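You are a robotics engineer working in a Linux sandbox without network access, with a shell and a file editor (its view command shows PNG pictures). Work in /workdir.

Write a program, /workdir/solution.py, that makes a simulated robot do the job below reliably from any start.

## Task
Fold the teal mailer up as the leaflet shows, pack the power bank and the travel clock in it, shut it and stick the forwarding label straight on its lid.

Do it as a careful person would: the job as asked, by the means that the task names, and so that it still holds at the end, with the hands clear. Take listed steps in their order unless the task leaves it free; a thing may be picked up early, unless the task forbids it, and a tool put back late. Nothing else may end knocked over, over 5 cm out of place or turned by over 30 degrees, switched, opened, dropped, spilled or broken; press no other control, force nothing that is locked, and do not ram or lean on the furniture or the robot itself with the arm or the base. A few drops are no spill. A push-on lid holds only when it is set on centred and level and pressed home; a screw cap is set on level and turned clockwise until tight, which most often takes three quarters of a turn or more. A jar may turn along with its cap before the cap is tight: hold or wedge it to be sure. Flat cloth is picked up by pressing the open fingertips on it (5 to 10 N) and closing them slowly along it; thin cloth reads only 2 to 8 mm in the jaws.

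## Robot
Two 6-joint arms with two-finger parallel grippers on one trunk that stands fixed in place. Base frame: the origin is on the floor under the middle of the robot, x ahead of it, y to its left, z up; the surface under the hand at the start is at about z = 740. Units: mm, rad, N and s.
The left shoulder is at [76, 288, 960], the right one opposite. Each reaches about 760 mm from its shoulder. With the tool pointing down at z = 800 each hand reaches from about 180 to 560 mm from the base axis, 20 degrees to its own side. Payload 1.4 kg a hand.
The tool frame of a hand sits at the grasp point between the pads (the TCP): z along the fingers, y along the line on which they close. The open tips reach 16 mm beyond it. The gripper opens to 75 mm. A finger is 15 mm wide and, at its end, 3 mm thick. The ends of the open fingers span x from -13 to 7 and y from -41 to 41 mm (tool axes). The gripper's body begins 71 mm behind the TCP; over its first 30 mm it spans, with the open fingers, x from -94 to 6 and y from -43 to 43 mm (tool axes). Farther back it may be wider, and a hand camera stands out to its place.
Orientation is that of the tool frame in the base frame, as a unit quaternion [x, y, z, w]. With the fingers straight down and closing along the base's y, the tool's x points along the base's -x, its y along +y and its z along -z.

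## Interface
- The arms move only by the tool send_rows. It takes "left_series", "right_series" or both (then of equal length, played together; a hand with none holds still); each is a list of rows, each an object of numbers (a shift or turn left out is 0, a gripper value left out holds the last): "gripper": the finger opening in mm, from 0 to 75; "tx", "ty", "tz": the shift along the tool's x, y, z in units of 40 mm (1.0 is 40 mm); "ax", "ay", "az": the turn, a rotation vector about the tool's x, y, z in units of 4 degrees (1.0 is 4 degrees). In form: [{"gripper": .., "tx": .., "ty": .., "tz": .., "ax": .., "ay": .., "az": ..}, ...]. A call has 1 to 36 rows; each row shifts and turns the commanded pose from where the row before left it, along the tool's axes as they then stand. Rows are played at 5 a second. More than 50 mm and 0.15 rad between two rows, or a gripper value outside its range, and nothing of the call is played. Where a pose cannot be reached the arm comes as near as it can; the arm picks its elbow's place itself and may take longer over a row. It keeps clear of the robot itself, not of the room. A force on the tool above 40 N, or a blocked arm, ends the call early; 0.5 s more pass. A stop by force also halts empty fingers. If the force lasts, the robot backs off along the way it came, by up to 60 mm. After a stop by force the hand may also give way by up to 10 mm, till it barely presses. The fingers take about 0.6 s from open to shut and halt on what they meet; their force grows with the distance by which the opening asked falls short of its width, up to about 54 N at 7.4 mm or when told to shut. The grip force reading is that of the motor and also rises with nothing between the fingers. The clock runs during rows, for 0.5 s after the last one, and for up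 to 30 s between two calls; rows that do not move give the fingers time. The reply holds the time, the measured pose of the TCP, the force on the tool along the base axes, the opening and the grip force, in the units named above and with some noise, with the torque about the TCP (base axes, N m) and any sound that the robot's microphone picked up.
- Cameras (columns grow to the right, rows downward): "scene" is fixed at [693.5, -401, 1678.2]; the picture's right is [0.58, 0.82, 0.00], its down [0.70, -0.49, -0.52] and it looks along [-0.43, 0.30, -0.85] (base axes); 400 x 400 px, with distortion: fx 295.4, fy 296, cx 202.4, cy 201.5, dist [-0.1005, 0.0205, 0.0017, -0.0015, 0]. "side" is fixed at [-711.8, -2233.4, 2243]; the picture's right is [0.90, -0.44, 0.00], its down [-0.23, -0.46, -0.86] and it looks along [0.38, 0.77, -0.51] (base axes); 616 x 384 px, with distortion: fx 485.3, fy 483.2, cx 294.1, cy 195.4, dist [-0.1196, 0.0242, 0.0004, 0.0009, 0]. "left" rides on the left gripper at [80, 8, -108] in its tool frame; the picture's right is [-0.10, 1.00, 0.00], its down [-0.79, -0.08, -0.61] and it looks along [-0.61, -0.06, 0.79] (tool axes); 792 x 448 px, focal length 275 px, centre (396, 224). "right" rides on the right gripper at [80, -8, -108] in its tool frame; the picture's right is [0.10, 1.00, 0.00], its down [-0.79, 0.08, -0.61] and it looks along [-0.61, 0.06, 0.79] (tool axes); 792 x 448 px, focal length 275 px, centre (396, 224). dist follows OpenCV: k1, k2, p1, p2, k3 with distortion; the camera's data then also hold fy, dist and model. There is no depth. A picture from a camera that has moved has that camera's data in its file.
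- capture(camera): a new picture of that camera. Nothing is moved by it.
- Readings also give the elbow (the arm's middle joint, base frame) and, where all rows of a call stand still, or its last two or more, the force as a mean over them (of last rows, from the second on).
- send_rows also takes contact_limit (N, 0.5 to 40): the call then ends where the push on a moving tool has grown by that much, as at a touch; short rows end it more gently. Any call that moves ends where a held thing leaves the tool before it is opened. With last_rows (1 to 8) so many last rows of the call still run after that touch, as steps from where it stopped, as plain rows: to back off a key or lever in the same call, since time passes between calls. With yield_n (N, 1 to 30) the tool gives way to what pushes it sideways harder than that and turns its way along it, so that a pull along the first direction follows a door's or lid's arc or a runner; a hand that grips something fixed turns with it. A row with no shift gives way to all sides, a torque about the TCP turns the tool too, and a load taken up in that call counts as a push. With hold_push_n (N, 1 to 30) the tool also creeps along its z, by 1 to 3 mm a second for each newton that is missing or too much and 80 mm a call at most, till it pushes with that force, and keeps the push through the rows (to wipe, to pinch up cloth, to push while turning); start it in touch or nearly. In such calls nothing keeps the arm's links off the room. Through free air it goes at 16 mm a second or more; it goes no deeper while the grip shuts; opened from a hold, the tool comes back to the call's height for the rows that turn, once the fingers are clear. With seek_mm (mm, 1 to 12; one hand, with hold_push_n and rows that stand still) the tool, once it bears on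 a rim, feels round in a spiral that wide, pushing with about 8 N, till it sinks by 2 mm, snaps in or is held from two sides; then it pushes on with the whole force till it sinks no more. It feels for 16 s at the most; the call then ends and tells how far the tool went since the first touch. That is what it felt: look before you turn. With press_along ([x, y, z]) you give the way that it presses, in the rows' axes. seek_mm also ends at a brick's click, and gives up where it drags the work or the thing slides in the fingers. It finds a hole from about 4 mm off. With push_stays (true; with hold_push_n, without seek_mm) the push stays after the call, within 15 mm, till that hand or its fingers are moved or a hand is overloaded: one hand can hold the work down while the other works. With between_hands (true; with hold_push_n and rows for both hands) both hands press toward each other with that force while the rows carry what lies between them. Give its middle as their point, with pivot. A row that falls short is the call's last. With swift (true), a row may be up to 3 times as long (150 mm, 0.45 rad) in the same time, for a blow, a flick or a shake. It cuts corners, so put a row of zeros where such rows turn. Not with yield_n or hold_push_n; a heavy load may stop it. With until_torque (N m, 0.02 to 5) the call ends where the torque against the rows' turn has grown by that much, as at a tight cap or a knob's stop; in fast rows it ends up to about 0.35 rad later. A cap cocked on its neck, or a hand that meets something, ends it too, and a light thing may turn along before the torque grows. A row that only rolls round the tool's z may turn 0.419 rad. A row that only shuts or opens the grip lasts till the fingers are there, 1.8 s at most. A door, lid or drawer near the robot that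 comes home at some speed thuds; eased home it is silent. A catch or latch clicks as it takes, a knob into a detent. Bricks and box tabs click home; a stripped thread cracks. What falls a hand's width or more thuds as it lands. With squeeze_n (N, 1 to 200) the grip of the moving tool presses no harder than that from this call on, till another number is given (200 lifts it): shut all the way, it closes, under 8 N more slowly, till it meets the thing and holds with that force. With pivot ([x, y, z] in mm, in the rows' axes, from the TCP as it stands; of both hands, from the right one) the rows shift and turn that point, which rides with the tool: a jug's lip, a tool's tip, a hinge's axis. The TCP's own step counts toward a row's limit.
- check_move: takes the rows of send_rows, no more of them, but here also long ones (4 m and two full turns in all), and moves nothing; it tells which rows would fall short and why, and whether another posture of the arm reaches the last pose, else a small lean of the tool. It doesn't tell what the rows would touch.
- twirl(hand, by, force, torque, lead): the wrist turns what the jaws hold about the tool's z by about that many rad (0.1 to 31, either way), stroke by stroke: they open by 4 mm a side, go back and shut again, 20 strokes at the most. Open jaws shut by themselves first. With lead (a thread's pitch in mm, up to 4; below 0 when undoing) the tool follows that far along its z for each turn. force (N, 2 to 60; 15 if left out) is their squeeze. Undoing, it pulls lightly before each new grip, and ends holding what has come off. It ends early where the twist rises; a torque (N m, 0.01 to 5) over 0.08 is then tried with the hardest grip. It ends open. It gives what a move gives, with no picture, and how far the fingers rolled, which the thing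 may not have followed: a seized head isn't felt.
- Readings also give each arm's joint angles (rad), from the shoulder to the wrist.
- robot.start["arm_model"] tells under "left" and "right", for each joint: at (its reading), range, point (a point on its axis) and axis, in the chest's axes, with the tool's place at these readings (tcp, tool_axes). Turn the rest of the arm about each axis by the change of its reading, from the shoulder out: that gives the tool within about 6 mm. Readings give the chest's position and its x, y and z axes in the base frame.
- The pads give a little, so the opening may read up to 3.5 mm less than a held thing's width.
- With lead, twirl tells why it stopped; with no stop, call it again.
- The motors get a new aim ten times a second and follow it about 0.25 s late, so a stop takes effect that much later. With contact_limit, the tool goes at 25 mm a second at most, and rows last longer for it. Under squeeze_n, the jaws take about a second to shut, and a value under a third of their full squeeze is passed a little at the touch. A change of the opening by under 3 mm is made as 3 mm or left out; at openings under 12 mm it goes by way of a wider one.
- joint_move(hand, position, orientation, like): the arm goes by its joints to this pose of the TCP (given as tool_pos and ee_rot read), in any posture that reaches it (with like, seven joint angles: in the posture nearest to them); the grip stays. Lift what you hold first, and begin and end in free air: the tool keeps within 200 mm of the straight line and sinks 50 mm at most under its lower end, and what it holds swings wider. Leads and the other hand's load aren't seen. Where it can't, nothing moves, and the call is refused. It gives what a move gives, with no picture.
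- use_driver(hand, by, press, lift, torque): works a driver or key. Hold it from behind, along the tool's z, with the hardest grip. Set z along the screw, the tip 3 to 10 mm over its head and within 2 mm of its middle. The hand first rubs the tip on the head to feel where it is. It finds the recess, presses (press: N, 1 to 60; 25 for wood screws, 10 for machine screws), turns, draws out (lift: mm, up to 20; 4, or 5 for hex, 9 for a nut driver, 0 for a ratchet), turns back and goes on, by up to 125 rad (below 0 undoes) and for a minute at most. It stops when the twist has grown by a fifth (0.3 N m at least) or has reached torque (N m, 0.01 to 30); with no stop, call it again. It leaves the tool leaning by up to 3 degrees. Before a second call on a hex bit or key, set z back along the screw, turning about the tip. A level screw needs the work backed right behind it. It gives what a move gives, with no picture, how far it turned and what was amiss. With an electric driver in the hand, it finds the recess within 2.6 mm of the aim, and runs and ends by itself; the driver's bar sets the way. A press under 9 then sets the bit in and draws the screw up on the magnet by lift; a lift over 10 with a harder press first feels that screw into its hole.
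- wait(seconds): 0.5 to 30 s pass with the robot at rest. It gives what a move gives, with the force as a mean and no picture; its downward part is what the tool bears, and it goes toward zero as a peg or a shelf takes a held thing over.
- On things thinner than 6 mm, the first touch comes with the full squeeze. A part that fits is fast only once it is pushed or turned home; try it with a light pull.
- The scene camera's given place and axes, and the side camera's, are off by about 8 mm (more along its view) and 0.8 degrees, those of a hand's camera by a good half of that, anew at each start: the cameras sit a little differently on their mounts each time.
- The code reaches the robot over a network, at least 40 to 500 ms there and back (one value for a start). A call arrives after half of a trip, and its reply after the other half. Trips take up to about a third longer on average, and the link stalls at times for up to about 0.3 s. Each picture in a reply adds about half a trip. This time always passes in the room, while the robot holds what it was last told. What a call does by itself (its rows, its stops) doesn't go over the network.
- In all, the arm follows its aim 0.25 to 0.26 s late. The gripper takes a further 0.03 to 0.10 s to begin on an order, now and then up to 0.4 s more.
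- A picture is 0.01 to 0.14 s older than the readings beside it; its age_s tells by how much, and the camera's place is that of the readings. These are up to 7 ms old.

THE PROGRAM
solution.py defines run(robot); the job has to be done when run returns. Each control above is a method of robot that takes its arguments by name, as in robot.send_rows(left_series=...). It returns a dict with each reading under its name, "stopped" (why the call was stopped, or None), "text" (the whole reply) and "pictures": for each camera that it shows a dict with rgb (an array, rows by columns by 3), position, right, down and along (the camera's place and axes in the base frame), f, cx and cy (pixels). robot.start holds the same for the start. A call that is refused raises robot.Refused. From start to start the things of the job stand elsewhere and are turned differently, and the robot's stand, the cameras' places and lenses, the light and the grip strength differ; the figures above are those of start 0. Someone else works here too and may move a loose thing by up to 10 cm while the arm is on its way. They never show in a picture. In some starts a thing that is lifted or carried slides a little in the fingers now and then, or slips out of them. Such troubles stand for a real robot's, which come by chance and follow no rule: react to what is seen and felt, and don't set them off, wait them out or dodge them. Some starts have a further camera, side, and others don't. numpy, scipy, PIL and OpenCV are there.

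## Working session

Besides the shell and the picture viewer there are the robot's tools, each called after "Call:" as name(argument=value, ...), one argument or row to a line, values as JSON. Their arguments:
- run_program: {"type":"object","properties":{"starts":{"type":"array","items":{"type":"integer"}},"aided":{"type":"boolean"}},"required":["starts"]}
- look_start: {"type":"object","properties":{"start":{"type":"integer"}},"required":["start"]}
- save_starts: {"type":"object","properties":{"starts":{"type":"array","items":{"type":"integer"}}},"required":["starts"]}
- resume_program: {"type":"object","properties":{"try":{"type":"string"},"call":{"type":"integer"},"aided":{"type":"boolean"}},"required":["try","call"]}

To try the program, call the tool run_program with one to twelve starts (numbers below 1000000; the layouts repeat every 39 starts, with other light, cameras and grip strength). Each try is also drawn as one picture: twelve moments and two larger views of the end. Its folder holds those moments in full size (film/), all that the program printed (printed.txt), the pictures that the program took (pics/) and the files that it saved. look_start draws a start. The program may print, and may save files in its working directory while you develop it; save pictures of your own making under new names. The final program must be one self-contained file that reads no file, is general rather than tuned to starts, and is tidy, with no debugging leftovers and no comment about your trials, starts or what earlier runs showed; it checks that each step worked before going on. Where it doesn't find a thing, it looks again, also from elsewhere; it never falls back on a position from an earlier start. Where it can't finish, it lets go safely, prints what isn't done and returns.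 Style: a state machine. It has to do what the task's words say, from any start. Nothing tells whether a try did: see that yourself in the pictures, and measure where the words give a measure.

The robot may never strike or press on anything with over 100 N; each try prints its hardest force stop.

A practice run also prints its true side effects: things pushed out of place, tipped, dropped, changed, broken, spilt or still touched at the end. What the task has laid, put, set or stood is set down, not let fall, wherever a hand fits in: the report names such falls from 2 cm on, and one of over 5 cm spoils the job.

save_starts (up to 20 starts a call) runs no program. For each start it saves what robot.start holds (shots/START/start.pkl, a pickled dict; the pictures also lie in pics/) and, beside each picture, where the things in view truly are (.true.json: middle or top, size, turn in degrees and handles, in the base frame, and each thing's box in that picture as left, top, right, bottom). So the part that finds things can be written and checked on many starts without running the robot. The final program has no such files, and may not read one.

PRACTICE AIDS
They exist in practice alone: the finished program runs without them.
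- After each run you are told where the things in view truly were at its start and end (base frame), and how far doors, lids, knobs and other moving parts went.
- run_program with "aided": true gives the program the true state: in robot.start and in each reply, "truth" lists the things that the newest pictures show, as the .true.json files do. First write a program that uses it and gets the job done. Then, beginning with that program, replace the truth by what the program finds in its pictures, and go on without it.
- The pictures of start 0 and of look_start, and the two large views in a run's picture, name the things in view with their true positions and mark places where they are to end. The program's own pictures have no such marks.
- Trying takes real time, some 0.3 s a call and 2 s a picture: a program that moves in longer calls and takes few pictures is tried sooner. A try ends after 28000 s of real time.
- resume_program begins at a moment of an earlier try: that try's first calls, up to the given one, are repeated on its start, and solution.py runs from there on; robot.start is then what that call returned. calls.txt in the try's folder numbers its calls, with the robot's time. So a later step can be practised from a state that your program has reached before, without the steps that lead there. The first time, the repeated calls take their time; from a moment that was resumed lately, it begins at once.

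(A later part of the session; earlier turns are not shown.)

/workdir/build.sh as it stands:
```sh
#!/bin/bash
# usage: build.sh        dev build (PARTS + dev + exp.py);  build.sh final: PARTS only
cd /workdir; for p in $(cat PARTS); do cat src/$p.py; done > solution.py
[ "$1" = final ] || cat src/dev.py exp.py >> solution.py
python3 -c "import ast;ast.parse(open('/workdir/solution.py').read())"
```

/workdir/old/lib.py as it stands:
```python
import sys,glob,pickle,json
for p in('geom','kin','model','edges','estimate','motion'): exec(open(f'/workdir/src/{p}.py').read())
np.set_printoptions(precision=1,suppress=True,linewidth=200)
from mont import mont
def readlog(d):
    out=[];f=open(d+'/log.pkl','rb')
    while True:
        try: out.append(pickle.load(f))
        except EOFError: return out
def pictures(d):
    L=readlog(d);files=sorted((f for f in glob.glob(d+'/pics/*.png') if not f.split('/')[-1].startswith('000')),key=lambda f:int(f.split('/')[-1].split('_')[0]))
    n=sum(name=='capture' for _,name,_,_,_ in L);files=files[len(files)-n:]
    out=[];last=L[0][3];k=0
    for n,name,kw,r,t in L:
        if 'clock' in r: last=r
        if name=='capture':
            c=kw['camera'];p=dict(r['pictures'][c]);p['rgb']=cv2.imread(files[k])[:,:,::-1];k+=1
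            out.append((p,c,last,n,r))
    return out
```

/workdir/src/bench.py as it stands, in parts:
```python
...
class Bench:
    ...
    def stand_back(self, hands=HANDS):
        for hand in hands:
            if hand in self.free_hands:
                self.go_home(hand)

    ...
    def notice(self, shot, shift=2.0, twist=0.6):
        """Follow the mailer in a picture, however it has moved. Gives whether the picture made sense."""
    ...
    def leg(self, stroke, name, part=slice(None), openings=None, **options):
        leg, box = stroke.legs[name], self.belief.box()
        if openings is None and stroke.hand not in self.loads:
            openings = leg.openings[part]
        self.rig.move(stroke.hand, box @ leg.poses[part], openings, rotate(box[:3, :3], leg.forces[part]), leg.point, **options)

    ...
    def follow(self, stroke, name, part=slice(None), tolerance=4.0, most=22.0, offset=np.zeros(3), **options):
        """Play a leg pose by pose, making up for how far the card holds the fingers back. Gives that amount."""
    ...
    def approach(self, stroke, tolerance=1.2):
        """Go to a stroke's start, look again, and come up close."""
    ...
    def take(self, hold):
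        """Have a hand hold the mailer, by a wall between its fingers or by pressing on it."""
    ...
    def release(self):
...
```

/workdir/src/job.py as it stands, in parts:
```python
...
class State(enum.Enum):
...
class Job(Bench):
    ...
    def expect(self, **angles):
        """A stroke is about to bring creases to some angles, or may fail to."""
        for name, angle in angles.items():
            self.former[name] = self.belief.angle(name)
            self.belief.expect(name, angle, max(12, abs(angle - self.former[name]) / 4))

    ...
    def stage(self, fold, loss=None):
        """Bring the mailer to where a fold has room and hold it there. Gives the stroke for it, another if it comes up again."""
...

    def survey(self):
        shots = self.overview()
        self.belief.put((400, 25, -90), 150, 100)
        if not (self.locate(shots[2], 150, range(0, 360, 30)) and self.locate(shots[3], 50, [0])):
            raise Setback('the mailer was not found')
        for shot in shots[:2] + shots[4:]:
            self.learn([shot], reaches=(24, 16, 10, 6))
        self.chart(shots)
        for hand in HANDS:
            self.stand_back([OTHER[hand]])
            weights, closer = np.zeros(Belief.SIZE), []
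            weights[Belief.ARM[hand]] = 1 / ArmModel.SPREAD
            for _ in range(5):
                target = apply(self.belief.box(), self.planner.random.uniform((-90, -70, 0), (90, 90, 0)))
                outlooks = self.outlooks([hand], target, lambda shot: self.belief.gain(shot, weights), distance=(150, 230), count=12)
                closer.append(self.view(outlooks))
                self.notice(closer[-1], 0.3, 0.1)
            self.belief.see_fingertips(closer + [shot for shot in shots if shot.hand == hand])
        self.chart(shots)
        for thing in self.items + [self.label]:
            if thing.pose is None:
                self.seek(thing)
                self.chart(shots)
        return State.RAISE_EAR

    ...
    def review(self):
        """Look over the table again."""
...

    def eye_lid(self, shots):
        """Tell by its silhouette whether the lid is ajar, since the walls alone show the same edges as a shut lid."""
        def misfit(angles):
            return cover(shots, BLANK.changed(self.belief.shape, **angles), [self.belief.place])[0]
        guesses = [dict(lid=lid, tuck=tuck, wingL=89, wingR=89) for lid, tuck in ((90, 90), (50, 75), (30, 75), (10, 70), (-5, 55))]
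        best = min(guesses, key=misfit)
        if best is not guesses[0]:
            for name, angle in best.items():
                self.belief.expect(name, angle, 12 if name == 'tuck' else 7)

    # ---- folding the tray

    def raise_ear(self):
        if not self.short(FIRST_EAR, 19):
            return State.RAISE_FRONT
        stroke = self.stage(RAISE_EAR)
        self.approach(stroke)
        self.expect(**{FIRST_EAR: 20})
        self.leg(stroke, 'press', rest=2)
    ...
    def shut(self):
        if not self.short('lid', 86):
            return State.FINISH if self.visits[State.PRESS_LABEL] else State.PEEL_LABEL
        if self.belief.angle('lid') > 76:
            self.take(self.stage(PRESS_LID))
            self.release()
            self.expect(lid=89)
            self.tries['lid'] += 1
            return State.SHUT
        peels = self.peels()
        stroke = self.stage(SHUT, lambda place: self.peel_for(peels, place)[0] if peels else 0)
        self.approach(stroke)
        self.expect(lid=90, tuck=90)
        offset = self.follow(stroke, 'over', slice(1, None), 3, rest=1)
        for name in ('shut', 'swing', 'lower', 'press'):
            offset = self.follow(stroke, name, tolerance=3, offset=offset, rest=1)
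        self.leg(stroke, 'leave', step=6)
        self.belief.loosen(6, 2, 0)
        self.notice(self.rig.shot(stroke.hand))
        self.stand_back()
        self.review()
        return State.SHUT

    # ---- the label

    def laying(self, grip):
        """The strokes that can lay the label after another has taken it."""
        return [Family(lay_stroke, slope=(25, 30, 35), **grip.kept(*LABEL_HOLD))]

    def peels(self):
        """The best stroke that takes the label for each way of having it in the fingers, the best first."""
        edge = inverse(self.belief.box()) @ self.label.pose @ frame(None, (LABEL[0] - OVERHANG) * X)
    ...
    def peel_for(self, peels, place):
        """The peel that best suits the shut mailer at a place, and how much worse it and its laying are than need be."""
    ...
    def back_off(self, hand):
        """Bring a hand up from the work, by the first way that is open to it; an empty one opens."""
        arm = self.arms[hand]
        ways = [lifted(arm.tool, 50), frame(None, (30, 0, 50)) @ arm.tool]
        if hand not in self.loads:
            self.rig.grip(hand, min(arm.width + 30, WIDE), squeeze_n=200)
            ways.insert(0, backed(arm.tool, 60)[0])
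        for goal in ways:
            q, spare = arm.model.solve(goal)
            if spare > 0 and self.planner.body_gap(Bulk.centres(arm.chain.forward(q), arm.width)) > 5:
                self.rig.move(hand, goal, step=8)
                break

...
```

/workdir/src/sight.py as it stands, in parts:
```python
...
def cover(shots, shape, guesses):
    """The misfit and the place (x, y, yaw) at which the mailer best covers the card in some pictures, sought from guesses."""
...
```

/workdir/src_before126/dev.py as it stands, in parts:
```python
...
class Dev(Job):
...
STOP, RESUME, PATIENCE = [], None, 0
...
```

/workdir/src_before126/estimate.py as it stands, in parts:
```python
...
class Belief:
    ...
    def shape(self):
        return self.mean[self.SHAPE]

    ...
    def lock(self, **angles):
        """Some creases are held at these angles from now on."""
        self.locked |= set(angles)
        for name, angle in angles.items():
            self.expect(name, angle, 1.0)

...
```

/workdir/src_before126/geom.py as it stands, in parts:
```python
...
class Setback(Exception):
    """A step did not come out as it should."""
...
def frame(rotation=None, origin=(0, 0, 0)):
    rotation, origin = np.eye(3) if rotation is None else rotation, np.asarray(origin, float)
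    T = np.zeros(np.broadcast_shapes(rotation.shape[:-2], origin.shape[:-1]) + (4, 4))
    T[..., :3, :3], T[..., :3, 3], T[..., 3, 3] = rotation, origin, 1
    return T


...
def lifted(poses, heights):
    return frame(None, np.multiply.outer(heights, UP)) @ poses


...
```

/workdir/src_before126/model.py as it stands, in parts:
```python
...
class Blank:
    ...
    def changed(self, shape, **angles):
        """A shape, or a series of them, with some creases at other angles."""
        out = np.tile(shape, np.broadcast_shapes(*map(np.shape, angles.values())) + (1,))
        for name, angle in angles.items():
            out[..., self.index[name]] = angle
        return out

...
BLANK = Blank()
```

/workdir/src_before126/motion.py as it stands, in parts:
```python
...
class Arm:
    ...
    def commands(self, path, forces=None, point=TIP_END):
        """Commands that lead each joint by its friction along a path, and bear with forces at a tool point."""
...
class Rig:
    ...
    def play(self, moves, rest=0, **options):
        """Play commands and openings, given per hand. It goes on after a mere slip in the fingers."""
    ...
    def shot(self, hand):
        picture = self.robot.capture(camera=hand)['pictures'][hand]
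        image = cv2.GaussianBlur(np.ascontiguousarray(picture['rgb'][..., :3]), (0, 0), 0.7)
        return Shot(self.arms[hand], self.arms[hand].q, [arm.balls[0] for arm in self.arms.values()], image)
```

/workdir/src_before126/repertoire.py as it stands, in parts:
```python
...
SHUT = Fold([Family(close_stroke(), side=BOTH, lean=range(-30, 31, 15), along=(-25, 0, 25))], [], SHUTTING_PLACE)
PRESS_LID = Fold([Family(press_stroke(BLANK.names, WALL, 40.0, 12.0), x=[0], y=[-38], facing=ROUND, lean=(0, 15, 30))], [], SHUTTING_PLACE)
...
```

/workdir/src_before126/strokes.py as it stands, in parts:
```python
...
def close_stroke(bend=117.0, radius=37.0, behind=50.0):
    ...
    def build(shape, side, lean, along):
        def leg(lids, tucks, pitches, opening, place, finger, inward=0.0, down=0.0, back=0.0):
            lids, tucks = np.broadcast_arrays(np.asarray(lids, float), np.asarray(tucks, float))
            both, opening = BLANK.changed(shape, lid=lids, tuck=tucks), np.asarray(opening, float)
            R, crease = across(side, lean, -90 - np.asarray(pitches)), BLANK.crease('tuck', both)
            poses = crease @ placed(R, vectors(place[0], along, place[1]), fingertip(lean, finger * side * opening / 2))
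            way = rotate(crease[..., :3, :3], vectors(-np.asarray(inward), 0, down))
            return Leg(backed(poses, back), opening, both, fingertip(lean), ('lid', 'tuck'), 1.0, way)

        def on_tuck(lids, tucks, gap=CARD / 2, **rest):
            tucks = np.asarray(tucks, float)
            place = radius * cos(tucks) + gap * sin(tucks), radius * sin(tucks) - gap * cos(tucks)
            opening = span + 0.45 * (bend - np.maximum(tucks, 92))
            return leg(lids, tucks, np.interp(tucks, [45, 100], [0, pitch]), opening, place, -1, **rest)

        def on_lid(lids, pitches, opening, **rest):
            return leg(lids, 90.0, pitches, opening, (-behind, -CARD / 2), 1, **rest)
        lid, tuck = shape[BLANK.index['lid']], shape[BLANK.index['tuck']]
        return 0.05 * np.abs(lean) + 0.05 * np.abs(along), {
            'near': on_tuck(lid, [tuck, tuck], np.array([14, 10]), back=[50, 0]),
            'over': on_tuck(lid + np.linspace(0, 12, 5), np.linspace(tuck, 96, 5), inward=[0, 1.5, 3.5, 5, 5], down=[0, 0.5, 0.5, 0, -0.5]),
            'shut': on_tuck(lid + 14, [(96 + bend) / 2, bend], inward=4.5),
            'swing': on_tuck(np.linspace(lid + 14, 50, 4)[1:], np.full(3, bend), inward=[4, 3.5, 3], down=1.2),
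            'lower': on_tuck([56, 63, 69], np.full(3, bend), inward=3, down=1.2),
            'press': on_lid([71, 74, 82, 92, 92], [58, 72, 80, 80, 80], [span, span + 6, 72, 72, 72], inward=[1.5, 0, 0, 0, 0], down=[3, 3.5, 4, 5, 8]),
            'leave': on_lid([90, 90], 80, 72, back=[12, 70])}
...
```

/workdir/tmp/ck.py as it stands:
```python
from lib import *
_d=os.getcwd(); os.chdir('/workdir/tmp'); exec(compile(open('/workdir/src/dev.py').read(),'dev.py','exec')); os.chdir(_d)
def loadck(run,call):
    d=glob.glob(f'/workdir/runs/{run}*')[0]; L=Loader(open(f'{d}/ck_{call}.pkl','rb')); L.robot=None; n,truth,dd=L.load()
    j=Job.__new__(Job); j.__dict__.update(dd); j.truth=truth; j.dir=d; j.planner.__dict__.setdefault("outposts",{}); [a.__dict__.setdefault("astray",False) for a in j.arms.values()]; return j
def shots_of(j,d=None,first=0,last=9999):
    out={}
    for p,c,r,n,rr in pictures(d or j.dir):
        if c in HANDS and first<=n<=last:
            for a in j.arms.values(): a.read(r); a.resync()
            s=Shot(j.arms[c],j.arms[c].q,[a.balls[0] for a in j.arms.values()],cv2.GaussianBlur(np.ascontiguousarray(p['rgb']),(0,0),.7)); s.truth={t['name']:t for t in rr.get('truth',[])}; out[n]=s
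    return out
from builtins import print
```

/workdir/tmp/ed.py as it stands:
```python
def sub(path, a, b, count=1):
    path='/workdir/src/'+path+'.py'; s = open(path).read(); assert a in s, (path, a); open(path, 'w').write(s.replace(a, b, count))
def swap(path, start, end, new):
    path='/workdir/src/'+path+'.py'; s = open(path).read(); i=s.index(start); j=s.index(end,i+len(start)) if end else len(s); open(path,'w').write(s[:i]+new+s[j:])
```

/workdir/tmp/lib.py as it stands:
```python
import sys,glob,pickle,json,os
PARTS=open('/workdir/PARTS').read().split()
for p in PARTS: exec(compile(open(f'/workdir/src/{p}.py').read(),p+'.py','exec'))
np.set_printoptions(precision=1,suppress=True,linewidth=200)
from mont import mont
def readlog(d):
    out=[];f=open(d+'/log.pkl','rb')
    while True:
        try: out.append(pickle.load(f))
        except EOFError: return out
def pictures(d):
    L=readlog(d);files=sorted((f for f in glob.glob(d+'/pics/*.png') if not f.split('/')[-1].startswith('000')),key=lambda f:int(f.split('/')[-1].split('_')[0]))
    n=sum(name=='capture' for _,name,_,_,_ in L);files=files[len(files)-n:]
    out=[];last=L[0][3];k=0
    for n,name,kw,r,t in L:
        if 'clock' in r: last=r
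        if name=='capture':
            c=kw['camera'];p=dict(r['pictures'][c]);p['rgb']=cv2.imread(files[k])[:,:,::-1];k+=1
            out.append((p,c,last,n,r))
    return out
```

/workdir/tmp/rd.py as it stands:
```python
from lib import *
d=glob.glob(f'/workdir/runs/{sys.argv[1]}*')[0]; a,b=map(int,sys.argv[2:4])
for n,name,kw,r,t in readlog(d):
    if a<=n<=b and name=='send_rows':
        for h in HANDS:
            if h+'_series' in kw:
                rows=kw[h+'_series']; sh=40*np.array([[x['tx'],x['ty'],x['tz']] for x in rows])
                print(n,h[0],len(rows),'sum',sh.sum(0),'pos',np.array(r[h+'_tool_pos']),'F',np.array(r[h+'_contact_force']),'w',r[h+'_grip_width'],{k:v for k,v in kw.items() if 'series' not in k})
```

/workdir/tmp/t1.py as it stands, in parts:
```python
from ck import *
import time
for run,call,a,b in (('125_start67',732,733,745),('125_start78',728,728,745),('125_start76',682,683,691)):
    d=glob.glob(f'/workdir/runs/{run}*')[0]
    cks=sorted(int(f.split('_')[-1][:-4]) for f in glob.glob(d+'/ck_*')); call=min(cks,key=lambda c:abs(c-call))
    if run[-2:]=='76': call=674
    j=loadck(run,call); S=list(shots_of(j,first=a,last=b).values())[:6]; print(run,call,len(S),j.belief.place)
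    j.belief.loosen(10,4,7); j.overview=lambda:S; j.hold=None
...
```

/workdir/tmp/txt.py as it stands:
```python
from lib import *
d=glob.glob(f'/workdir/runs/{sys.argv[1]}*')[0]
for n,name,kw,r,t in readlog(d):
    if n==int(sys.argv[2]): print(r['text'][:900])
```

```bash
cd /workdir/tmp; export OMP_NUM_THREADS=1; cat > e1.py <<'E'
from ed import *
swap('job','    def eye_lid(','    # ---- folding the tray','''    def eye_lid(self, shots):
        """Tell by its silhouette whether the lid is ajar, since the walls alone show the same edges as a shut lid."""
        def misfit(angles):
            return cover(shots, BLANK.changed(self.belief.shape, **angles), [self.belief.place])[0]
        guesses = [dict(lid=lid, tuck=tuck, wingL=89, wingR=89) for lid, tuck in zip(range(90, -11, -20), (89, 100, 75, 75, 70, 55))]
        best = min(guesses, key=misfit)
        if best.pop('lid') == 90:
            self.belief.lock(**best)
        else:
            for name, angle in best.items():
                self.belief.expect(name, angle, 12 if name == 'tuck' else 7)

''')
swap('job','    def eye_lid(','    # ---- folding the tray','''    def eye_lid(self, shots):
        """Tell by its silhouette whether the lid is ajar, since the walls alone show the same edges as a shut lid."""
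        def misfit(angles):
            return cover(shots, BLANK.changed(self.belief.shape, lid=angles[0], tuck=angles[1], **wings), [self.belief.place])[0]
        wings = dict(wingL=89, wingR=89)
        lid, tuck = min(zip(range(90, -11, -20), (89, 100, 75, 75, 70, 55)), key=misfit)
        self.belief.lock(tuck=tuck, **wings)
        if lid < 90:
            self.belief.expect('lid', lid, 8)
            self.belief.expect('tuck', tuck, 12)

''')
swap('job','''        if self.belief.angle('lid') > 76:''','    # ---- the label','''        if self.belief.angle('lid') > 64:
            self.take(self.stage(PRESS_LID))
            self.release()
            self.expect(lid=89)
            self.tries['lid'] += 1
        else:
            peels = self.peels()
            self.tuck_in(self.stage(SHUT, lambda place: self.peel_for(peels, place)[0] if peels else 0))
        self.stand_back()
        self.review()
        return State.SHUT

    def tuck_in(self, stroke):
        self.approach(stroke)
        self.expect(lid=90, tuck=90)
        offset = self.follow(stroke, 'over', slice(1, None), 3, rest=1)
        for name in ('shut', 'swing', 'lower', 'press'):
            offset = self.follow(stroke, name, tolerance=3, offset=offset, rest=1)
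        self.leg(stroke, 'leave', step=6)
        self.notice(self.rig.shot(stroke.hand), 6, 2)

''')
sub('strokes','''        lid, tuck = shape[BLANK.index['lid']], shape[BLANK.index['tuck']]
        return 0.05''','''        lid, tuck = shape[BLANK.index['lid']], shape[BLANK.index['tuck']]
        give = np.clip(52 - lid, 2, 14)
        return 0.05''')
sub('strokes',"lid + np.linspace(0, 12, 5), np.linspace(tuck, 96, 5)","lid + np.linspace(0, give - 2, 5), np.linspace(tuck, 96, 5)")
sub('strokes',"on_tuck(lid + 14, [(96","on_tuck(lid + give, [(96")
sub('strokes',"np.linspace(lid + 14, 50, 4)[1:]","np.linspace(lid + give, 50, 4)[1:]")
E
python3 e1.py; awk '$1>=690 && $1<=735 || /!! 7[01]/' ../runs/125_start63/dev.txt | cut -c1-230; python3 rd.py 125_start63 706 718 | cut -c1-200; python3 txt.py 125_start63 712 | tail -3;  python3 txt.py 125_start63 715 | tail -3
```

```text
694  carry [435.1  27.3 -89.4] [430. -10. -47.] [429.6  -9.7 -47. ]
695  stroke l side=1 lean=30 along=25 slope=30 back=30 m=16
697   look l 129 0.86 [428.2 -12.  -46.5] d[14. -4.  0.] t[-0.2  0.4  1. ] f=91 b=88
708   look l 232 0.50 NO
708   look l 194 0.53 NO
710   look l 88 0.80 [434.2 -14.  -45.8] d[16. -5.  0.] f=91 b=88 lid=-3(-6) tuck=58?
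711 == BEND_TUCK cpu 122 clock 1485
   !! 712 left hand out of reach, approached as far as the arm can: row 3 (row 3: the arm would meet the other arm; short by 14.0 mm and 0.122 rad)
713 XX a move fell short bend_tuck:2793 short:2376 measure:2367 inspect:2159 view:2093 travel:2059 play:1136
714   spy at trouble [418.0, -9.0, 741.0] -46.0 0 b=90 f=90 lid=-6 tuck=55 
714 == RECOVER cpu 123 clock 1488
   !! 715 stopped in row 1 (right hand): the force on the tool passed its limit at 40 N (the readings are from after the stop); the commanded pose is now the me
715 XX a move ended early: stopped in row 1 (right hand): the force on the tool passed its limit at 40 N (the readings are from after the stop); the commanded pose is now the measured one recover:2971 let_go:2952 back_off:2938 gri
716   spy at trouble [418.0, -9.0, 741.0] -46.0 0 b=90 f=88 lid=-7 tuck=55 
716 == RECOVER cpu 123 clock 1489
731   look l 163 0.85 [430.8 -15.2 -46.9] d[14. -4.  0.] f=90 b=88 lid=-4 tuck=58?
731   look r 373 0.92 [433.2 -13.  -46.5] d[16. -2.  1.] f=90 b=89 lid=-4 tuck=55
731   look l 228 0.91 [432.9 -13.9 -46.7] d[16. -3.  0.] f=90 b=89 lid=-4 tuck=55
731   look r 199 0.92 [435.7  -9.9 -46.6] d[19.  1.  0.] f=90 b=89 lid=-4 tuck=55
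731 == BEND_TUCK cpu 124 clock 1518
731 == CURL_WINGS cpu 124 clock 1518
731  take r side=-1 lean=30 along=-20 m=25
734   look r 385 0.74 [434.2 -12.8 -46.4] d[17. -2.  1.] f=90 b=89 lid=-4 tuck=56
706 l 3 sum [0. 0. 0.] pos [420.2  29.3 935.5] F [ 1.3 -0.9 -2.5] w 36.0 {}
707 l 5 sum [  3.9   3.8 -50.5] pos [377.8  21.  957. ] F [ 1.  -1.  -1.5] w 36.0 {}
709 l 22 sum [ 20.3 -96.1  31.7] pos [317.8  79.5 887.5] F [ 1.7 -3.6  0. ] w 74.9 {}
711 l 22 sum [ -9.4  72.  -23.5] pos [377.4  21.2 953.7] F [-2.   5.  -0.8] w 36.0 {}
712 l 28 sum [-14.4 113.1 -66.7] pos [381.6  16.2 958.9] F [-0.6 -0.8 -1.6] w 74.9 {}
715 r 3 sum [0. 0. 0.] pos [477.5 -78.1 755.4] F [-1.1  0.2  2.5] w 38.5 {'squeeze_n': 200}
717 r 3 sum [-0. -0.  0.] pos [477.7 -78.  755.6] F [ 0.  -0.2  0.5] w 68.8 {'squeeze_n': 200}
718 r 8 sum [  3.7   3.  -64.4] pos [ 443.8 -110.8  791. ] F [ 3.4  2.7 -2.2] w 68.8 {}
left joints allow a turn about the tool's z of: [1.745, -2.443]
chest position: [-0.1, 0.1, 960.1]
chest axes: [[1.0, 0.0, 0.0002], [0.0, 
chest position: [-0.0, 0.1, 960.1]
chest axes: [[1.0, 0.0, 0.0001], [0.0, 1.0, 0.0], [-0.0001, 0.0, 1.0]]
stops so far: 4, the hardest at 40 
```

```bash
cd /workdir; sed -n 1,120p src/plan.py
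```

```text
# ---------------------------------------------------------------- choosing strokes, places and routes

class Leg:
    """Part of a stroke: tool poses in the box frame, with the opening, push and mailer's shape at each.

    The mailer may be raised off the table for it, and the hand may be alone, the other having let go.
    """

    def __init__(self, poses, opening, shape, point=TIP_END, touches=(), press=0.0, way=-UP):
        self.poses, self.point = poses, np.reshape(point, (-1, 3))[0]
        count = poses.shape[:-2]
        self.openings, self.shape = np.broadcast_to(opening, count), shape
        self.touches = np.isin(BLANK.names, touches)
        self.forces = np.broadcast_to(press, count)[..., None] * way
        self.raised, self.alone = 0.0, False


class Family:
    """A kind of stroke: a function that gives its cost and named legs, and the values to try for its arguments."""

    def __init__(self, build, **values):
        self.build, self.names = build, list(values)
        self.rows = np.array(list(itertools.product(*values.values())), float)

    def outline(self, shape):
        """The cost of each member, and the first and last poses of its legs."""
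        cost, legs = self.build(shape, **{name: self.rows[:, [i]] for i, name in enumerate(self.names)})
        poses = [np.broadcast_to(leg.poses[..., [0, -1], :, :], (len(self.rows), 2, 4, 4)) for leg in legs.values()]
        return np.broadcast_to(cost, (len(self.rows), 1))[:, 0], np.concatenate(poses, 1)


class Stroke:
    """One member of a family, for one hand."""

    def __init__(self, family, row, hand, shape):
        self.family, self.row, self.hand = family, row, hand
        self.values = dict(zip(family.names, family.rows[row, :, None]))
        self.margin, self.balls = 0.0, None
        self.reshape(shape)

    def reshape(self, shape):
        cost, self.legs = self.family.build(shape, **self.values)
        self.cost = float(np.sum(cost))

    def shift(self, motion):
        for leg in self.legs.values():
            leg.poses = motion @ leg.poses

    def kept(self, *names):
        """Some of its values, for a stroke that goes on with the same grip."""
        return {name: self.values[name] for name in names}

    @property
    def key(self):
        return self.family, self.row, self.hand

    def same(self, other):
        return other is not None and self.key == other.key

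    @property
    def shapes(self):
        return np.concatenate([np.broadcast_to(leg.shape, (len(leg.poses), BLANK.count)) for leg in self.legs.values()])

    @property
    def shared(self):
        """The poses at which the other hand is still there."""
        return np.concatenate([[not leg.alone] * len(leg.poses) for leg in self.legs.values()])

    def gap_to(self, balls):
        return min(map(np.min, map(Bulk.between, balls, self.balls[:, self.shared])))

    @property
    def score(self):
        return worth_of(self.margin) - self.cost


def worth_of(margin):
    """What some room is worth: nothing more once it is ample, and a tight fit is a last resort."""
    return np.minimum(margin, Planner.AMPLE) + 3 * np.minimum(margin, 0)


def rim_at(places, shapes):
    """Points along the mailer's edges in all of some shapes, for each of some places."""
    rim = apply(BLANK.frames(shapes)[..., BLANK.owner[::4], :, :], BLANK.edge[::4]).reshape(-1, 3)
    boxes = box_at(places)
    return rim @ np.swapaxes(boxes[..., :3, :3], -1, -2) + boxes[..., None, :3, 3]


def thread(ends, nodes, gaps, length, berth):
    """Corners of the shortest way between two ends, by way of some nodes, that keeps a berth where the ends allow."""
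    end_gaps = gaps(ends)

    def clear(points):
        allowed = np.min([gap + 0.2 * length(points, end) for gap, end in zip(end_gaps, ends)], 0)
        return gaps(points) > np.minimum(berth, allowed) - 3
    if clear(np.linspace(*ends, int(length(*ends) / 14) + 3)).all():
        return ends
    nodes = np.r_[ends, nodes[clear(nodes)]]
    costs, checked = length(nodes[:, None], nodes) + 40, set()
    for _ in range(400):
        before = csgraph.dijkstra(csr_matrix(costs), indices=1, return_predecessors=True)[1]
        if before[0] < 0:
            break
        way = [0]
        while way[-1] != 1:
            way.append(before[way[-1]])
        for a, b in zip(way, way[1:]):
            if (a, b) not in checked and not clear(np.linspace(nodes[a], nodes[b], int(costs[a, b] / 14))).all():
                costs[a, b] = costs[b, a] = 0
                break
            checked.add((a, b))
        else:
            return nodes[way]
    return None


class Planner:
    """Knows what is in the way, and finds strokes, places and routes that keep clear of it."""
```

```bash
cd /workdir/tmp; export OMP_NUM_THREADS=1; cat > e1.py <<'E'
from ed import *
sub('job','''        ways = [lifted(arm.tool, 50), frame(None, (30, 0, 50)) @ arm.tool]
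        if hand''','''        self.rig.play({hand: (arm.commands(arm.q[None]), None)}, rest=1)
        ways = [lifted(arm.tool, 50), frame(None, (30, 0, 50)) @ arm.tool]
        if hand''')
sub('job','''"""Bring a hand up from the work, by the first way that is open to it; an empty one opens."""''','''"""Have a hand stop pushing and come up from the work, by the first way that is open to it; an empty one opens."""''')
E
python3 e1.py; cat > ../exp.py <<'E'
STOP=[]; Dev.SPY=['SHUT']; PATIENCE=6
ABORT={'81':'swing','86':'lower'}.get(os.getcwd().split('start')[-1])
_follow=Dev.follow
def follow(s, stroke, name, *a, **k):
    global ABORT
    o=_follow(s, stroke, name, *a, **k)
    if name==ABORT:
        ABORT=None; raise Setback('practice abort')
    return o
Dev.follow=follow
E
cd ..; ./build.sh; cd tmp; cat fck.py; STOP=DONE timeout 500 python3 fck.py 125_start75 2>&1 | tail -3; ls ../runs/125_start75/ck_* | tr '\n' ' ' | sed 's#../runs/125_start75/##g'
```

```text
from fake import *
import fake
_t=text; _p=print
_d=os.getcwd(); exec(compile(open('/workdir/src/dev.py').read(),'dev.py','exec')); print=_p
def from_ck(run,call,verbose=True):
    d=glob.glob(f'/workdir/runs/{run}*')[0]; L=Loader(open(f'{d}/ck_{call}.pkl','rb')); L.robot=None; n,truth,dd=L.load()
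    j=Fake.__new__(Fake); j.__dict__.update(dd); j.rig.__class__=FRig; j.verbose=verbose; j.notes=[]; j.least={}; j.planner.__dict__.setdefault('outposts',{}); j.visits.clear()
    for a in j.arms.values(): a.astray=False
    if j.state is State.RECOVER: j.state=j.pending
    err=''; t=time.process_time()
    try: j.run()
    except Exception as e: err=f'{j.pending.name}: {e} '+' '.join(f'{x.name}' for x in traceback.extract_tb(e.__traceback__)[3:])
    print(run,f'{time.process_time()-t:.0f}s calls {j.rig.calls}',dict(Counter(j.notes)),{k:round(float(v),1) for k,v in j.least.items() if v<4},err,flush=True)
if __name__=='__main__':
    a=[x for x in sys.argv[1:] if x!='-q']
    if len(a)==1: a.append(int(next(l for l in open(glob.glob(f'/workdir/runs/{a[0]}*')[0]+'/dev.txt') if '== RAISE_EAR' in l).split()[0]))
    from_ck(a[0],int(a[1]),'-q' not in sys.argv)
  peel [ 430.    0. -130.] 3.0 l side=-1 lean=-10 slope=25 along=42 m=14
  stroke r side=-1 lean=30 along=0 m=13
125_start75 81s calls 367 {'P': 1, 'd': 3, 't': 13, 's': 10} {'FOLD_EARS': 3.2, 'ROLL_SIDES': 3.8} SHUT: 'NoneType' object is not subscriptable shut review eye_lid misfit cover
ck_0.pkl ck_101.pkl ck_134.pkl ck_136.pkl ck_175.pkl ck_208.pkl ck_260.pkl ck_292.pkl ck_32.pkl ck_335.pkl ck_376.pkl ck_383.pkl ck_402.pkl ck_444.pkl ck_445.pkl ck_490.pkl ck_491.pkl ck_517.pkl ck_537.pkl ck_565.pkl ck_598.pkl ck_632.pkl ck_634.pkl ck_683.pkl ck_704.pkl ck_725.pkl ck_73.pkl ck_765.pkl 
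```

```bash
cd /workdir/tmp; export OMP_NUM_THREADS=1; sed -i 's/^    def survey(/    def review(s): s.overview()\n    def survey(/' fake.py; grep -n "def review" fake.py || grep -n "class Fake" -A6 fake.py; timeout 500 python3 fck.py 125_start75 634 2>&1 | tail -5; python3 t1.py
```

```text
33:class Fake(Job):
34-    def __init__(s,n,verbose):
35-        r=Robot(); r.start=st=pickle.load(open(f'/workdir/shots/{n}/start.pkl','rb')); Job.__init__(s,r); s.rig.__class__=FRig; s.verbose=verbose; s.notes=[]; s.n=n
36-        s.T=T=truths(n); m=T['teal mailer']; s.belief.put((*m['centre'][:2],m['yaw']),1,1)
37-        for i in s.items:
38-            t=T[i.name]; i.pose=frame(rot_z(t['yaw']),(*t['centre'][:2],TABLE_Z)); s.planner.blocks[i.name]=i.block
39-        l,f=T['forwarding label'],T.get('label feeder')
  peel [ 432.5   -0.6 -128.3] 3.0 l side=-1 lean=-10 slope=25 along=42 m=14
  peel [ 420.  -30. -130.] 4.1 l side=-1 lean=-10 slope=45 along=-42 m=15
  carry [ 432.5   -0.6 -128.3] [ 420.  -30. -130.] [ 420.  -30. -130.]
  stroke r side=-1 lean=30 along=-25 m=17
125_start75 3s calls 30 {'s': 1} {} SHUT: 'NoneType' object is not subscriptable shut review eye_lid misfit cover
125_start67 732 6 [ 432.     9.  -128.3]
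[ 428.8    5.9 -113.3] {'lid': (23, 0), 'tuck': (76, 0), 'wingL': (89, 1), 'wingR': (88, 0), 'back': (89, 0)} 1.511486530303955
125_start78 728 6 [ 434.     5.9 -129.8]
[ 434.7    1.6 -129.6] {'lid': (90, 0), 'tuck': (89, 1), 'wingL': (89, 1), 'wingR': (89, 1), 'back': (89, 0)} 1.7091224193572998
125_start76 674 3 [ 439.9    7.4 -131.5]
[ 434.3    1.6 -130.4] {'lid': (90, 0), 'tuck': (89, 1), 'wingL': (89, 1), 'wingR': (89, 1), 'back': (89, 0)} 0.8319005966186523
```

```bash
cd /workdir/tmp; export OMP_NUM_THREADS=1; sed -i 's/^class Fake(Job):/class Fake(Job):\n    def review(s): s.overview()/' fake.py; timeout 500 python3 fck.py 125_start75 634 2>&1 | tail -3; cd ..; ./build.sh; tail -12 solution.py | head -5
```

```text
  take r x=-23 y=25 facing=210 lean=15 m=15
== FINISH 6s 81
125_start75 6s calls 83 {'s': 1, 't': 6} {} 
        trial(job); job.say('end', f'cpu {time.process_time():.0f} clock {job.rig.robot.clock:.0f}')
    except Exception: print(''.join(l for l in traceback.format_exc().splitlines(True) if not l.strip().startswith(('~', '^')))[-1200:], file=DEV, flush=True)
STOP=[]; Dev.SPY=['SHUT']; PATIENCE=6
ABORT={'81':'swing','86':'lower'}.get(os.getcwd().split('start')[-1])
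_follow=Dev.follow
```

Call:
run_program(
  starts=[67,81,86,89,92,96,103,108,111,77,115,102],
  aided=true,
)

```text
start 67: the program ran to its end; ended at 1899 s after 751 calls; force stops 0; side effects: none; picture: runs/126_start67/film.png
truly, at the start (base frame, mm): teal mailer middle [448.0, -4.0, 741.0], turned -83.0 degrees; power bank middle [649.0, -199.0, 748.0], turned -128.0 degrees; teal mailer inside top [452.0, -3.0, 743.0], turned -83.0 degrees; travel clock middle [608.0, -341.0, 749.0], turned 82.0 degrees; forwarding label middle [481.0, 314.0, 815.0], turned -80.0 degrees; teal mailer left front ear middle [349.0, 95.0, 741.0], turned to -0.0 degrees (shut 90.0, open 0.0); teal mailer right front ear middle [375.0, -123.0, 741.0], turned to -0.0 degrees (shut 90.0, open 0.0); teal mailer left outer wall middle [434.0, 115.0, 741.0], turned to -0.0 degrees (shut 90.0, open 0.0); teal mailer left wall top middle [430.0, 150.0, 741.0], turned to -0.0 degrees (shut 90.0, open 0.0); teal mailer right inner wall middle [470.0, -191.0, 741.0], turned to 0.0 degrees (shut 90.0, open 0.0); teal mailer right wall top middle [466.0, -157.0, 741.0], turned to -0.0 degrees (shut 90.0, open 0.0); teal mailer front wall middle [361.0, -14.0, 741.0], turned to 0.0 degrees (shut 90.0, open 0.0); teal mailer left inner wall middle [426.0, 184.0, 741.0], turned to 0.0 degrees (shut 90.0, open 0.0); teal mailer right outer wall middle [462.0, -123.0, 741.0], turned to -0.0 degrees (shut 90.0, open 0.0); teal mailer left back ear middle [521.0, 116.0, 741.0], turned to 0.0 degrees (shut 90.0, open 0.0); teal mailer right back ear middle [547.0, -103.0, 741.0], turned to -0.0 degrees (shut 90.0, open 0.0)
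truly, at the end (base frame, mm): teal mailer middle [431.0, 22.0, 741.0], turned -128.0 degrees; power bank middle [456.0, 45.0, 751.0], turned -130.0 degrees; teal mailer inside top [434.0, 19.0, 743.0], turned -128.0 degrees; travel clock middle [418.0, -5.0, 752.0], turned 50.0 degrees; forwarding label middle [417.0, 12.0, 804.0], turned -128.0 degrees; teal mailer right wall top middle [378.0, -45.0, 805.0], turned to 81.5 degrees (shut 90.0, open 0.0); teal mailer right back ear middle [402.0, -64.0, 771.0], turned to 89.5 degrees (shut 90.0, open 0.0); teal mailer right outer wall middle [376.0, -48.0, 773.0], turned to 89.6 degrees (shut 90.0, open 0.0); label feeder middle [519.0, 320.0, 777.0], turned -81.0 degrees; teal mailer right inner wall middle [380.0, -42.0, 775.0], turned to 97.8 degrees (shut 90.0, open 0.0); teal mailer right lid wing middle [384.0, -39.0, 779.0], turned to 91.6 degrees (shut 90.0, open 0.0); teal mailer right front ear middle [353.0, -25.0, 772.0], turned to 89.5 degrees (shut 90.0, open 0.0); teal mailer front wall middle [386.0, 57.0, 773.0], turned to 89.4 degrees (shut 90.0, open 0.0); teal mailer tuck flap middle [388.0, 55.0, 772.0], turned to 88.2 degrees (shut 90.0, open 0.0); teal mailer left wall top middle [484.0, 89.0, 805.0], turned to 85.6 degrees (shut 90.0, open 0.0); teal mailer left lid wing middle [479.0, 81.0, 779.0], turned to 91.3 degrees (shut 90.0, open 0.0)
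truly, parts that move: teal mailer left front ear turns from 90 (shut) to 0 (open) degrees: -0 at the start, -51.6 to 168.1 on the way, 89.5 at the end; teal mailer right front ear turns from 90 (shut) to 0 (open) degrees: -0 at the start, -51.6 to 166.6 on the way, 89.5 at the end; teal mailer left outer wall turns from 90 (shut) to 0 (open) degrees: -0 at the start, -0.2 to 90.4 on the way, 89.6 at the end; teal mailer left wall top turns from 90 (shut) to 0 (open) degrees: -0 at the start, -0.3 to 99.4 on the way, 85.6 at the end; teal mailer right inner wall turns from 90 (shut) to 0 (open) degrees: 0 at the start, 0 to 111.3 on the way, 97.8 at the end; teal mailer right wall top turns from 90 (shut) to 0 (open) degrees: -0 at the start, -0 to 98.6 on the way, 81.5 at the end; teal mailer front wall turns from 90 (shut) to 0 (open) degrees: 0 at the start, 0 to 154.5 on the way, 89.4 at the end; teal mailer left inner wall turns from 90 (shut) to 0 (open) degrees: 0 at the start, -0.1 to 111.5 on the way, 93.7 at the end

start 81: the program ran to its end; ended at 1997 s after 845 calls; force stops 0; side effects: none; picture: runs/126_start81/film.png
truly, at the start (base frame, mm): teal mailer middle [458.0, 48.0, 741.0], turned -90.0 degrees; power bank middle [457.0, -260.0, 748.0], turned -92.0 degrees; teal mailer inside top [462.0, 48.0, 743.0], turned -90.0 degrees; travel clock middle [588.0, -161.0, 749.0], turned -71.0 degrees; forwarding label middle [588.0, 305.0, 815.0], turned -66.0 degrees; teal mailer right front ear middle [373.0, -63.0, 741.0], turned to -0.0 degrees (shut 90.0, open 0.0); teal mailer right inner wall middle [460.0, -141.0, 741.0], turned to 0.0 degrees (shut 90.0, open 0.0); teal mailer right wall top middle [460.0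, -107.0, 741.0], turned to -0.0 degrees (shut 90.0, open 0.0); teal mailer right outer wall middle [459.0, -72.0, 741.0], turned to -0.0 degrees (shut 90.0, open 0.0); teal mailer front wall middle [371.0, 47.0, 741.0], turned to 0.0 degrees (shut 90.0, open 0.0); teal mailer left front ear middle [371.0, 157.0, 741.0], turned to -0.0 degrees (shut 90.0, open 0.0); teal mailer left outer wall middle [457.0, 168.0, 741.0], turned to -0.0 degrees (shut 90.0, open 0.0); teal mailer right back ear middle [546.0, -61.0, 741.0], turned to -0.0 degrees (shut 90.0, open 0.0); teal mailer left wall top middle [457.0, 203.0, 741.0], turned to -0.0 degrees (shut 90.0, open 0.0); teal mailer left inner wall middle [457.0, 237.0, 741.0], turned to 0.0 degrees (shut 90.0, open 0.0); teal mailer back wall middle [546.0, 49.0, 741.0], turned to -0.0 degrees (shut 90.0, open 0.0)
truly, at the end (base frame, mm): teal mailer middle [429.0, 18.0, 741.0], turned -127.0 degrees; power bank middle [449.0, 40.0, 751.0], turned -129.0 degrees; teal mailer inside top [432.0, 16.0, 743.0], turned -127.0 degrees; travel clock middle [416.0, -14.0, 752.0], turned -127.0 degrees; forwarding label middle [418.0, 10.0, 804.0], turned -124.0 degrees; teal mailer right wall top middle [378.0, -50.0, 805.0], turned to 89.0 degrees (shut 90.0, open 0.0); teal mailer right outer wall middle [376.0, -53.0, 773.0], turned to 89.6 degrees (shut 90.0, open 0.0); teal mailer right back ear middle [403.0, -69.0, 771.0], turned to 89.5 degrees (shut 90.0, open 0.0); teal mailer right inner wall middle [381.0, -47.0, 774.0], turned to 90.3 degrees (shut 90.0, open 0.0); teal mailer right lid wing middle [384.0, -44.0, 779.0], turned to 90.2 degrees (shut 90.0, open 0.0); teal mailer right front ear middle [353.0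, -31.0, 772.0], turned to 89.5 degrees (shut 90.0, open 0.0); teal mailer front wall middle [384.0, 52.0, 773.0], turned to 89.4 degrees (shut 90.0, open 0.0); teal mailer left front ear middle [454.0, 105.0, 772.0], turned to 89.5 degrees (shut 90.0, open 0.0); teal mailer tuck flap middle [386.0, 50.0, 772.0], turned to 88.1 degrees (shut 90.0, open 0.0); teal mailer left wall top middle [480.0, 86.0, 805.0], turned to 86.3 degrees (shut 90.0, open 0.0); teal mailer left lid wing middle [476.0, 79.0, 779.0], turned to 90.5 degrees (shut 90.0, open 0.0)
truly, parts that move: teal mailer right front ear turns from 90 (shut) to 0 (open) degrees: -0 at the start, -52.1 to 167.4 on the way, 89.5 at the end; teal mailer right inner wall turns from 90 (shut) to 0 (open) degrees: 0 at the start, 0 to 109.9 on the way, 90.3 at the end; teal mailer right wall top turns from 90 (shut) to 0 (open) degrees: -0 at the start, -0.1 to 99.5 on the way, 89 at the end; teal mailer right outer wall turns from 90 (shut) to 0 (open) degrees: -0 at the start, -0.1 to 90.4 on the way, 89.6 at the end; teal mailer front wall turns from 90 (shut) to 0 (open) degrees: 0 at the start, 0 to 154.6 on the way, 89.4 at the end; teal mailer left front ear turns from 90 (shut) to 0 (open) degrees: -0 at the start, -52 to 167.2 on the way, 89.5 at the end; teal mailer left outer wall turns from 90 (shut) to 0 (open) degrees: -0 at the start, -0.2 to 90.4 on the way, 89.6 at the end; teal mailer right back ear turns from 90 (shut) to 0 (open) degrees: -0 at the start, -27.3 to 162.3 on the way, 89.5 at the end

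start 86: the program ran to its end; ended at 1821 s after 923 calls; force stops 0; side effects: none; picture: runs/126_start86/film.png
truly, at the start (base frame, mm): teal mailer middle [458.0, 80.0, 741.0], turned 45.0 degrees; power bank middle [518.0, -213.0, 748.0], turned 36.0 degrees; teal mailer inside top [456.0, 83.0, 743.0], turned 45.0 degrees; travel clock middle [386.0, -248.0, 749.0], turned -105.0 degrees; forwarding label middle [404.0, 456.0, 815.0], turned -69.0 degrees; teal mailer left lid wing middle [264.0, 131.0, 741.0], turned to 0.0 degrees (shut 90.0, open 0.0); teal mailer lid middle [334.0, 203.0, 741.0], turned to 0.0 degrees (shut 90.0, open 0.0); teal mailer left back ear middle [319.0, 63.0, 741.0], turned to 0.0 degrees (shut 90.0, open 0.0); teal mailer back wall middle [396.0, 142.0, 741.0], turned to -0.0 degrees (shut 90.0, open 0.0); teal mailer tuck flap middle [275.0, 261.0, 741.0], turned to 0.0 degrees (shut 90.0, open 0.0); teal mailer left inner wall middle [326.0, -55.0, 741.0], turned to 0.0 degrees (shut 90.0, open 0.0); teal mailer right lid wing middle [404.0, 274.0, 741.0], turned to 0.0 degrees (shut 90.0, open 0.0); teal mailer left wall top middle [350.0, -30.0, 741.0], turned to 0.0 degrees (shut 90.0, open 0.0); teal mailer left outer wall middle [374.0, -5.0, 741.0], turned to -0.0 degrees (shut 90.0, open 0.0); teal mailer right back ear middle [474.0, 219.0, 741.0], turned to -0.0 degrees (shut 90.0, open 0.0); teal mailer left front ear middle [443.0, -59.0, 741.0], turned to -0.0 degrees (shut 90.0, open 0.0)
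truly, at the end (base frame, mm): teal mailer middle [468.0, -26.0, 741.0], turned -117.0 degrees; power bank middle [488.0, 2.0, 751.0], turned 63.0 degrees; teal mailer inside top [472.0, -27.0, 743.0], turned -117.0 degrees; travel clock middle [466.0, -62.0, 752.0], turned -117.0 degrees; forwarding label middle [404.0, 456.0, 815.0], turned -69.0 degrees; teal mailer right lid wing middle [430.0, -92.0, 818.0], turned to 90.0 degrees (shut 90.0, open 0.0); teal mailer right wall top middle [429.0, -101.0, 805.0], turned to 83.7 degrees (shut 90.0, open 0.0); teal mailer right outer wall middle [427.0, -104.0, 773.0], turned to 89.6 degrees (shut 90.0, open 0.0); teal mailer right front ear middle [401.0, -87.0, 771.0], turned to 89.5 degrees (shut 90.0, open 0.0); teal mailer right inner wall middle [431.0, -98.0, 774.0], turned to 95.6 degrees (shut 90.0, open 0.0); teal mailer right back ear middle [456.0, -115.0, 771.0], turned to 89.5 degrees (shut 90.0, open 0.0); teal mailer tuck flap middle [415.0, 2.0, 856.0], turned to 60.8 degrees (shut 90.0, open 0.0); teal mailer lid middle [477.0, -30.0, 836.0], turned to 53.4 degrees (shut 90.0, open 0.0); label feeder middle [449.0, 473.0, 777.0], turned -69.0 degrees; teal mailer left lid wing middle [501.0, 44.0, 818.0], turned to 89.9 degrees (shut 90.0, open 0.0); teal mailer left front ear middle [480.0, 64.0, 771.0], turned to 89.5 degrees (shut 90.0, open 0.0)
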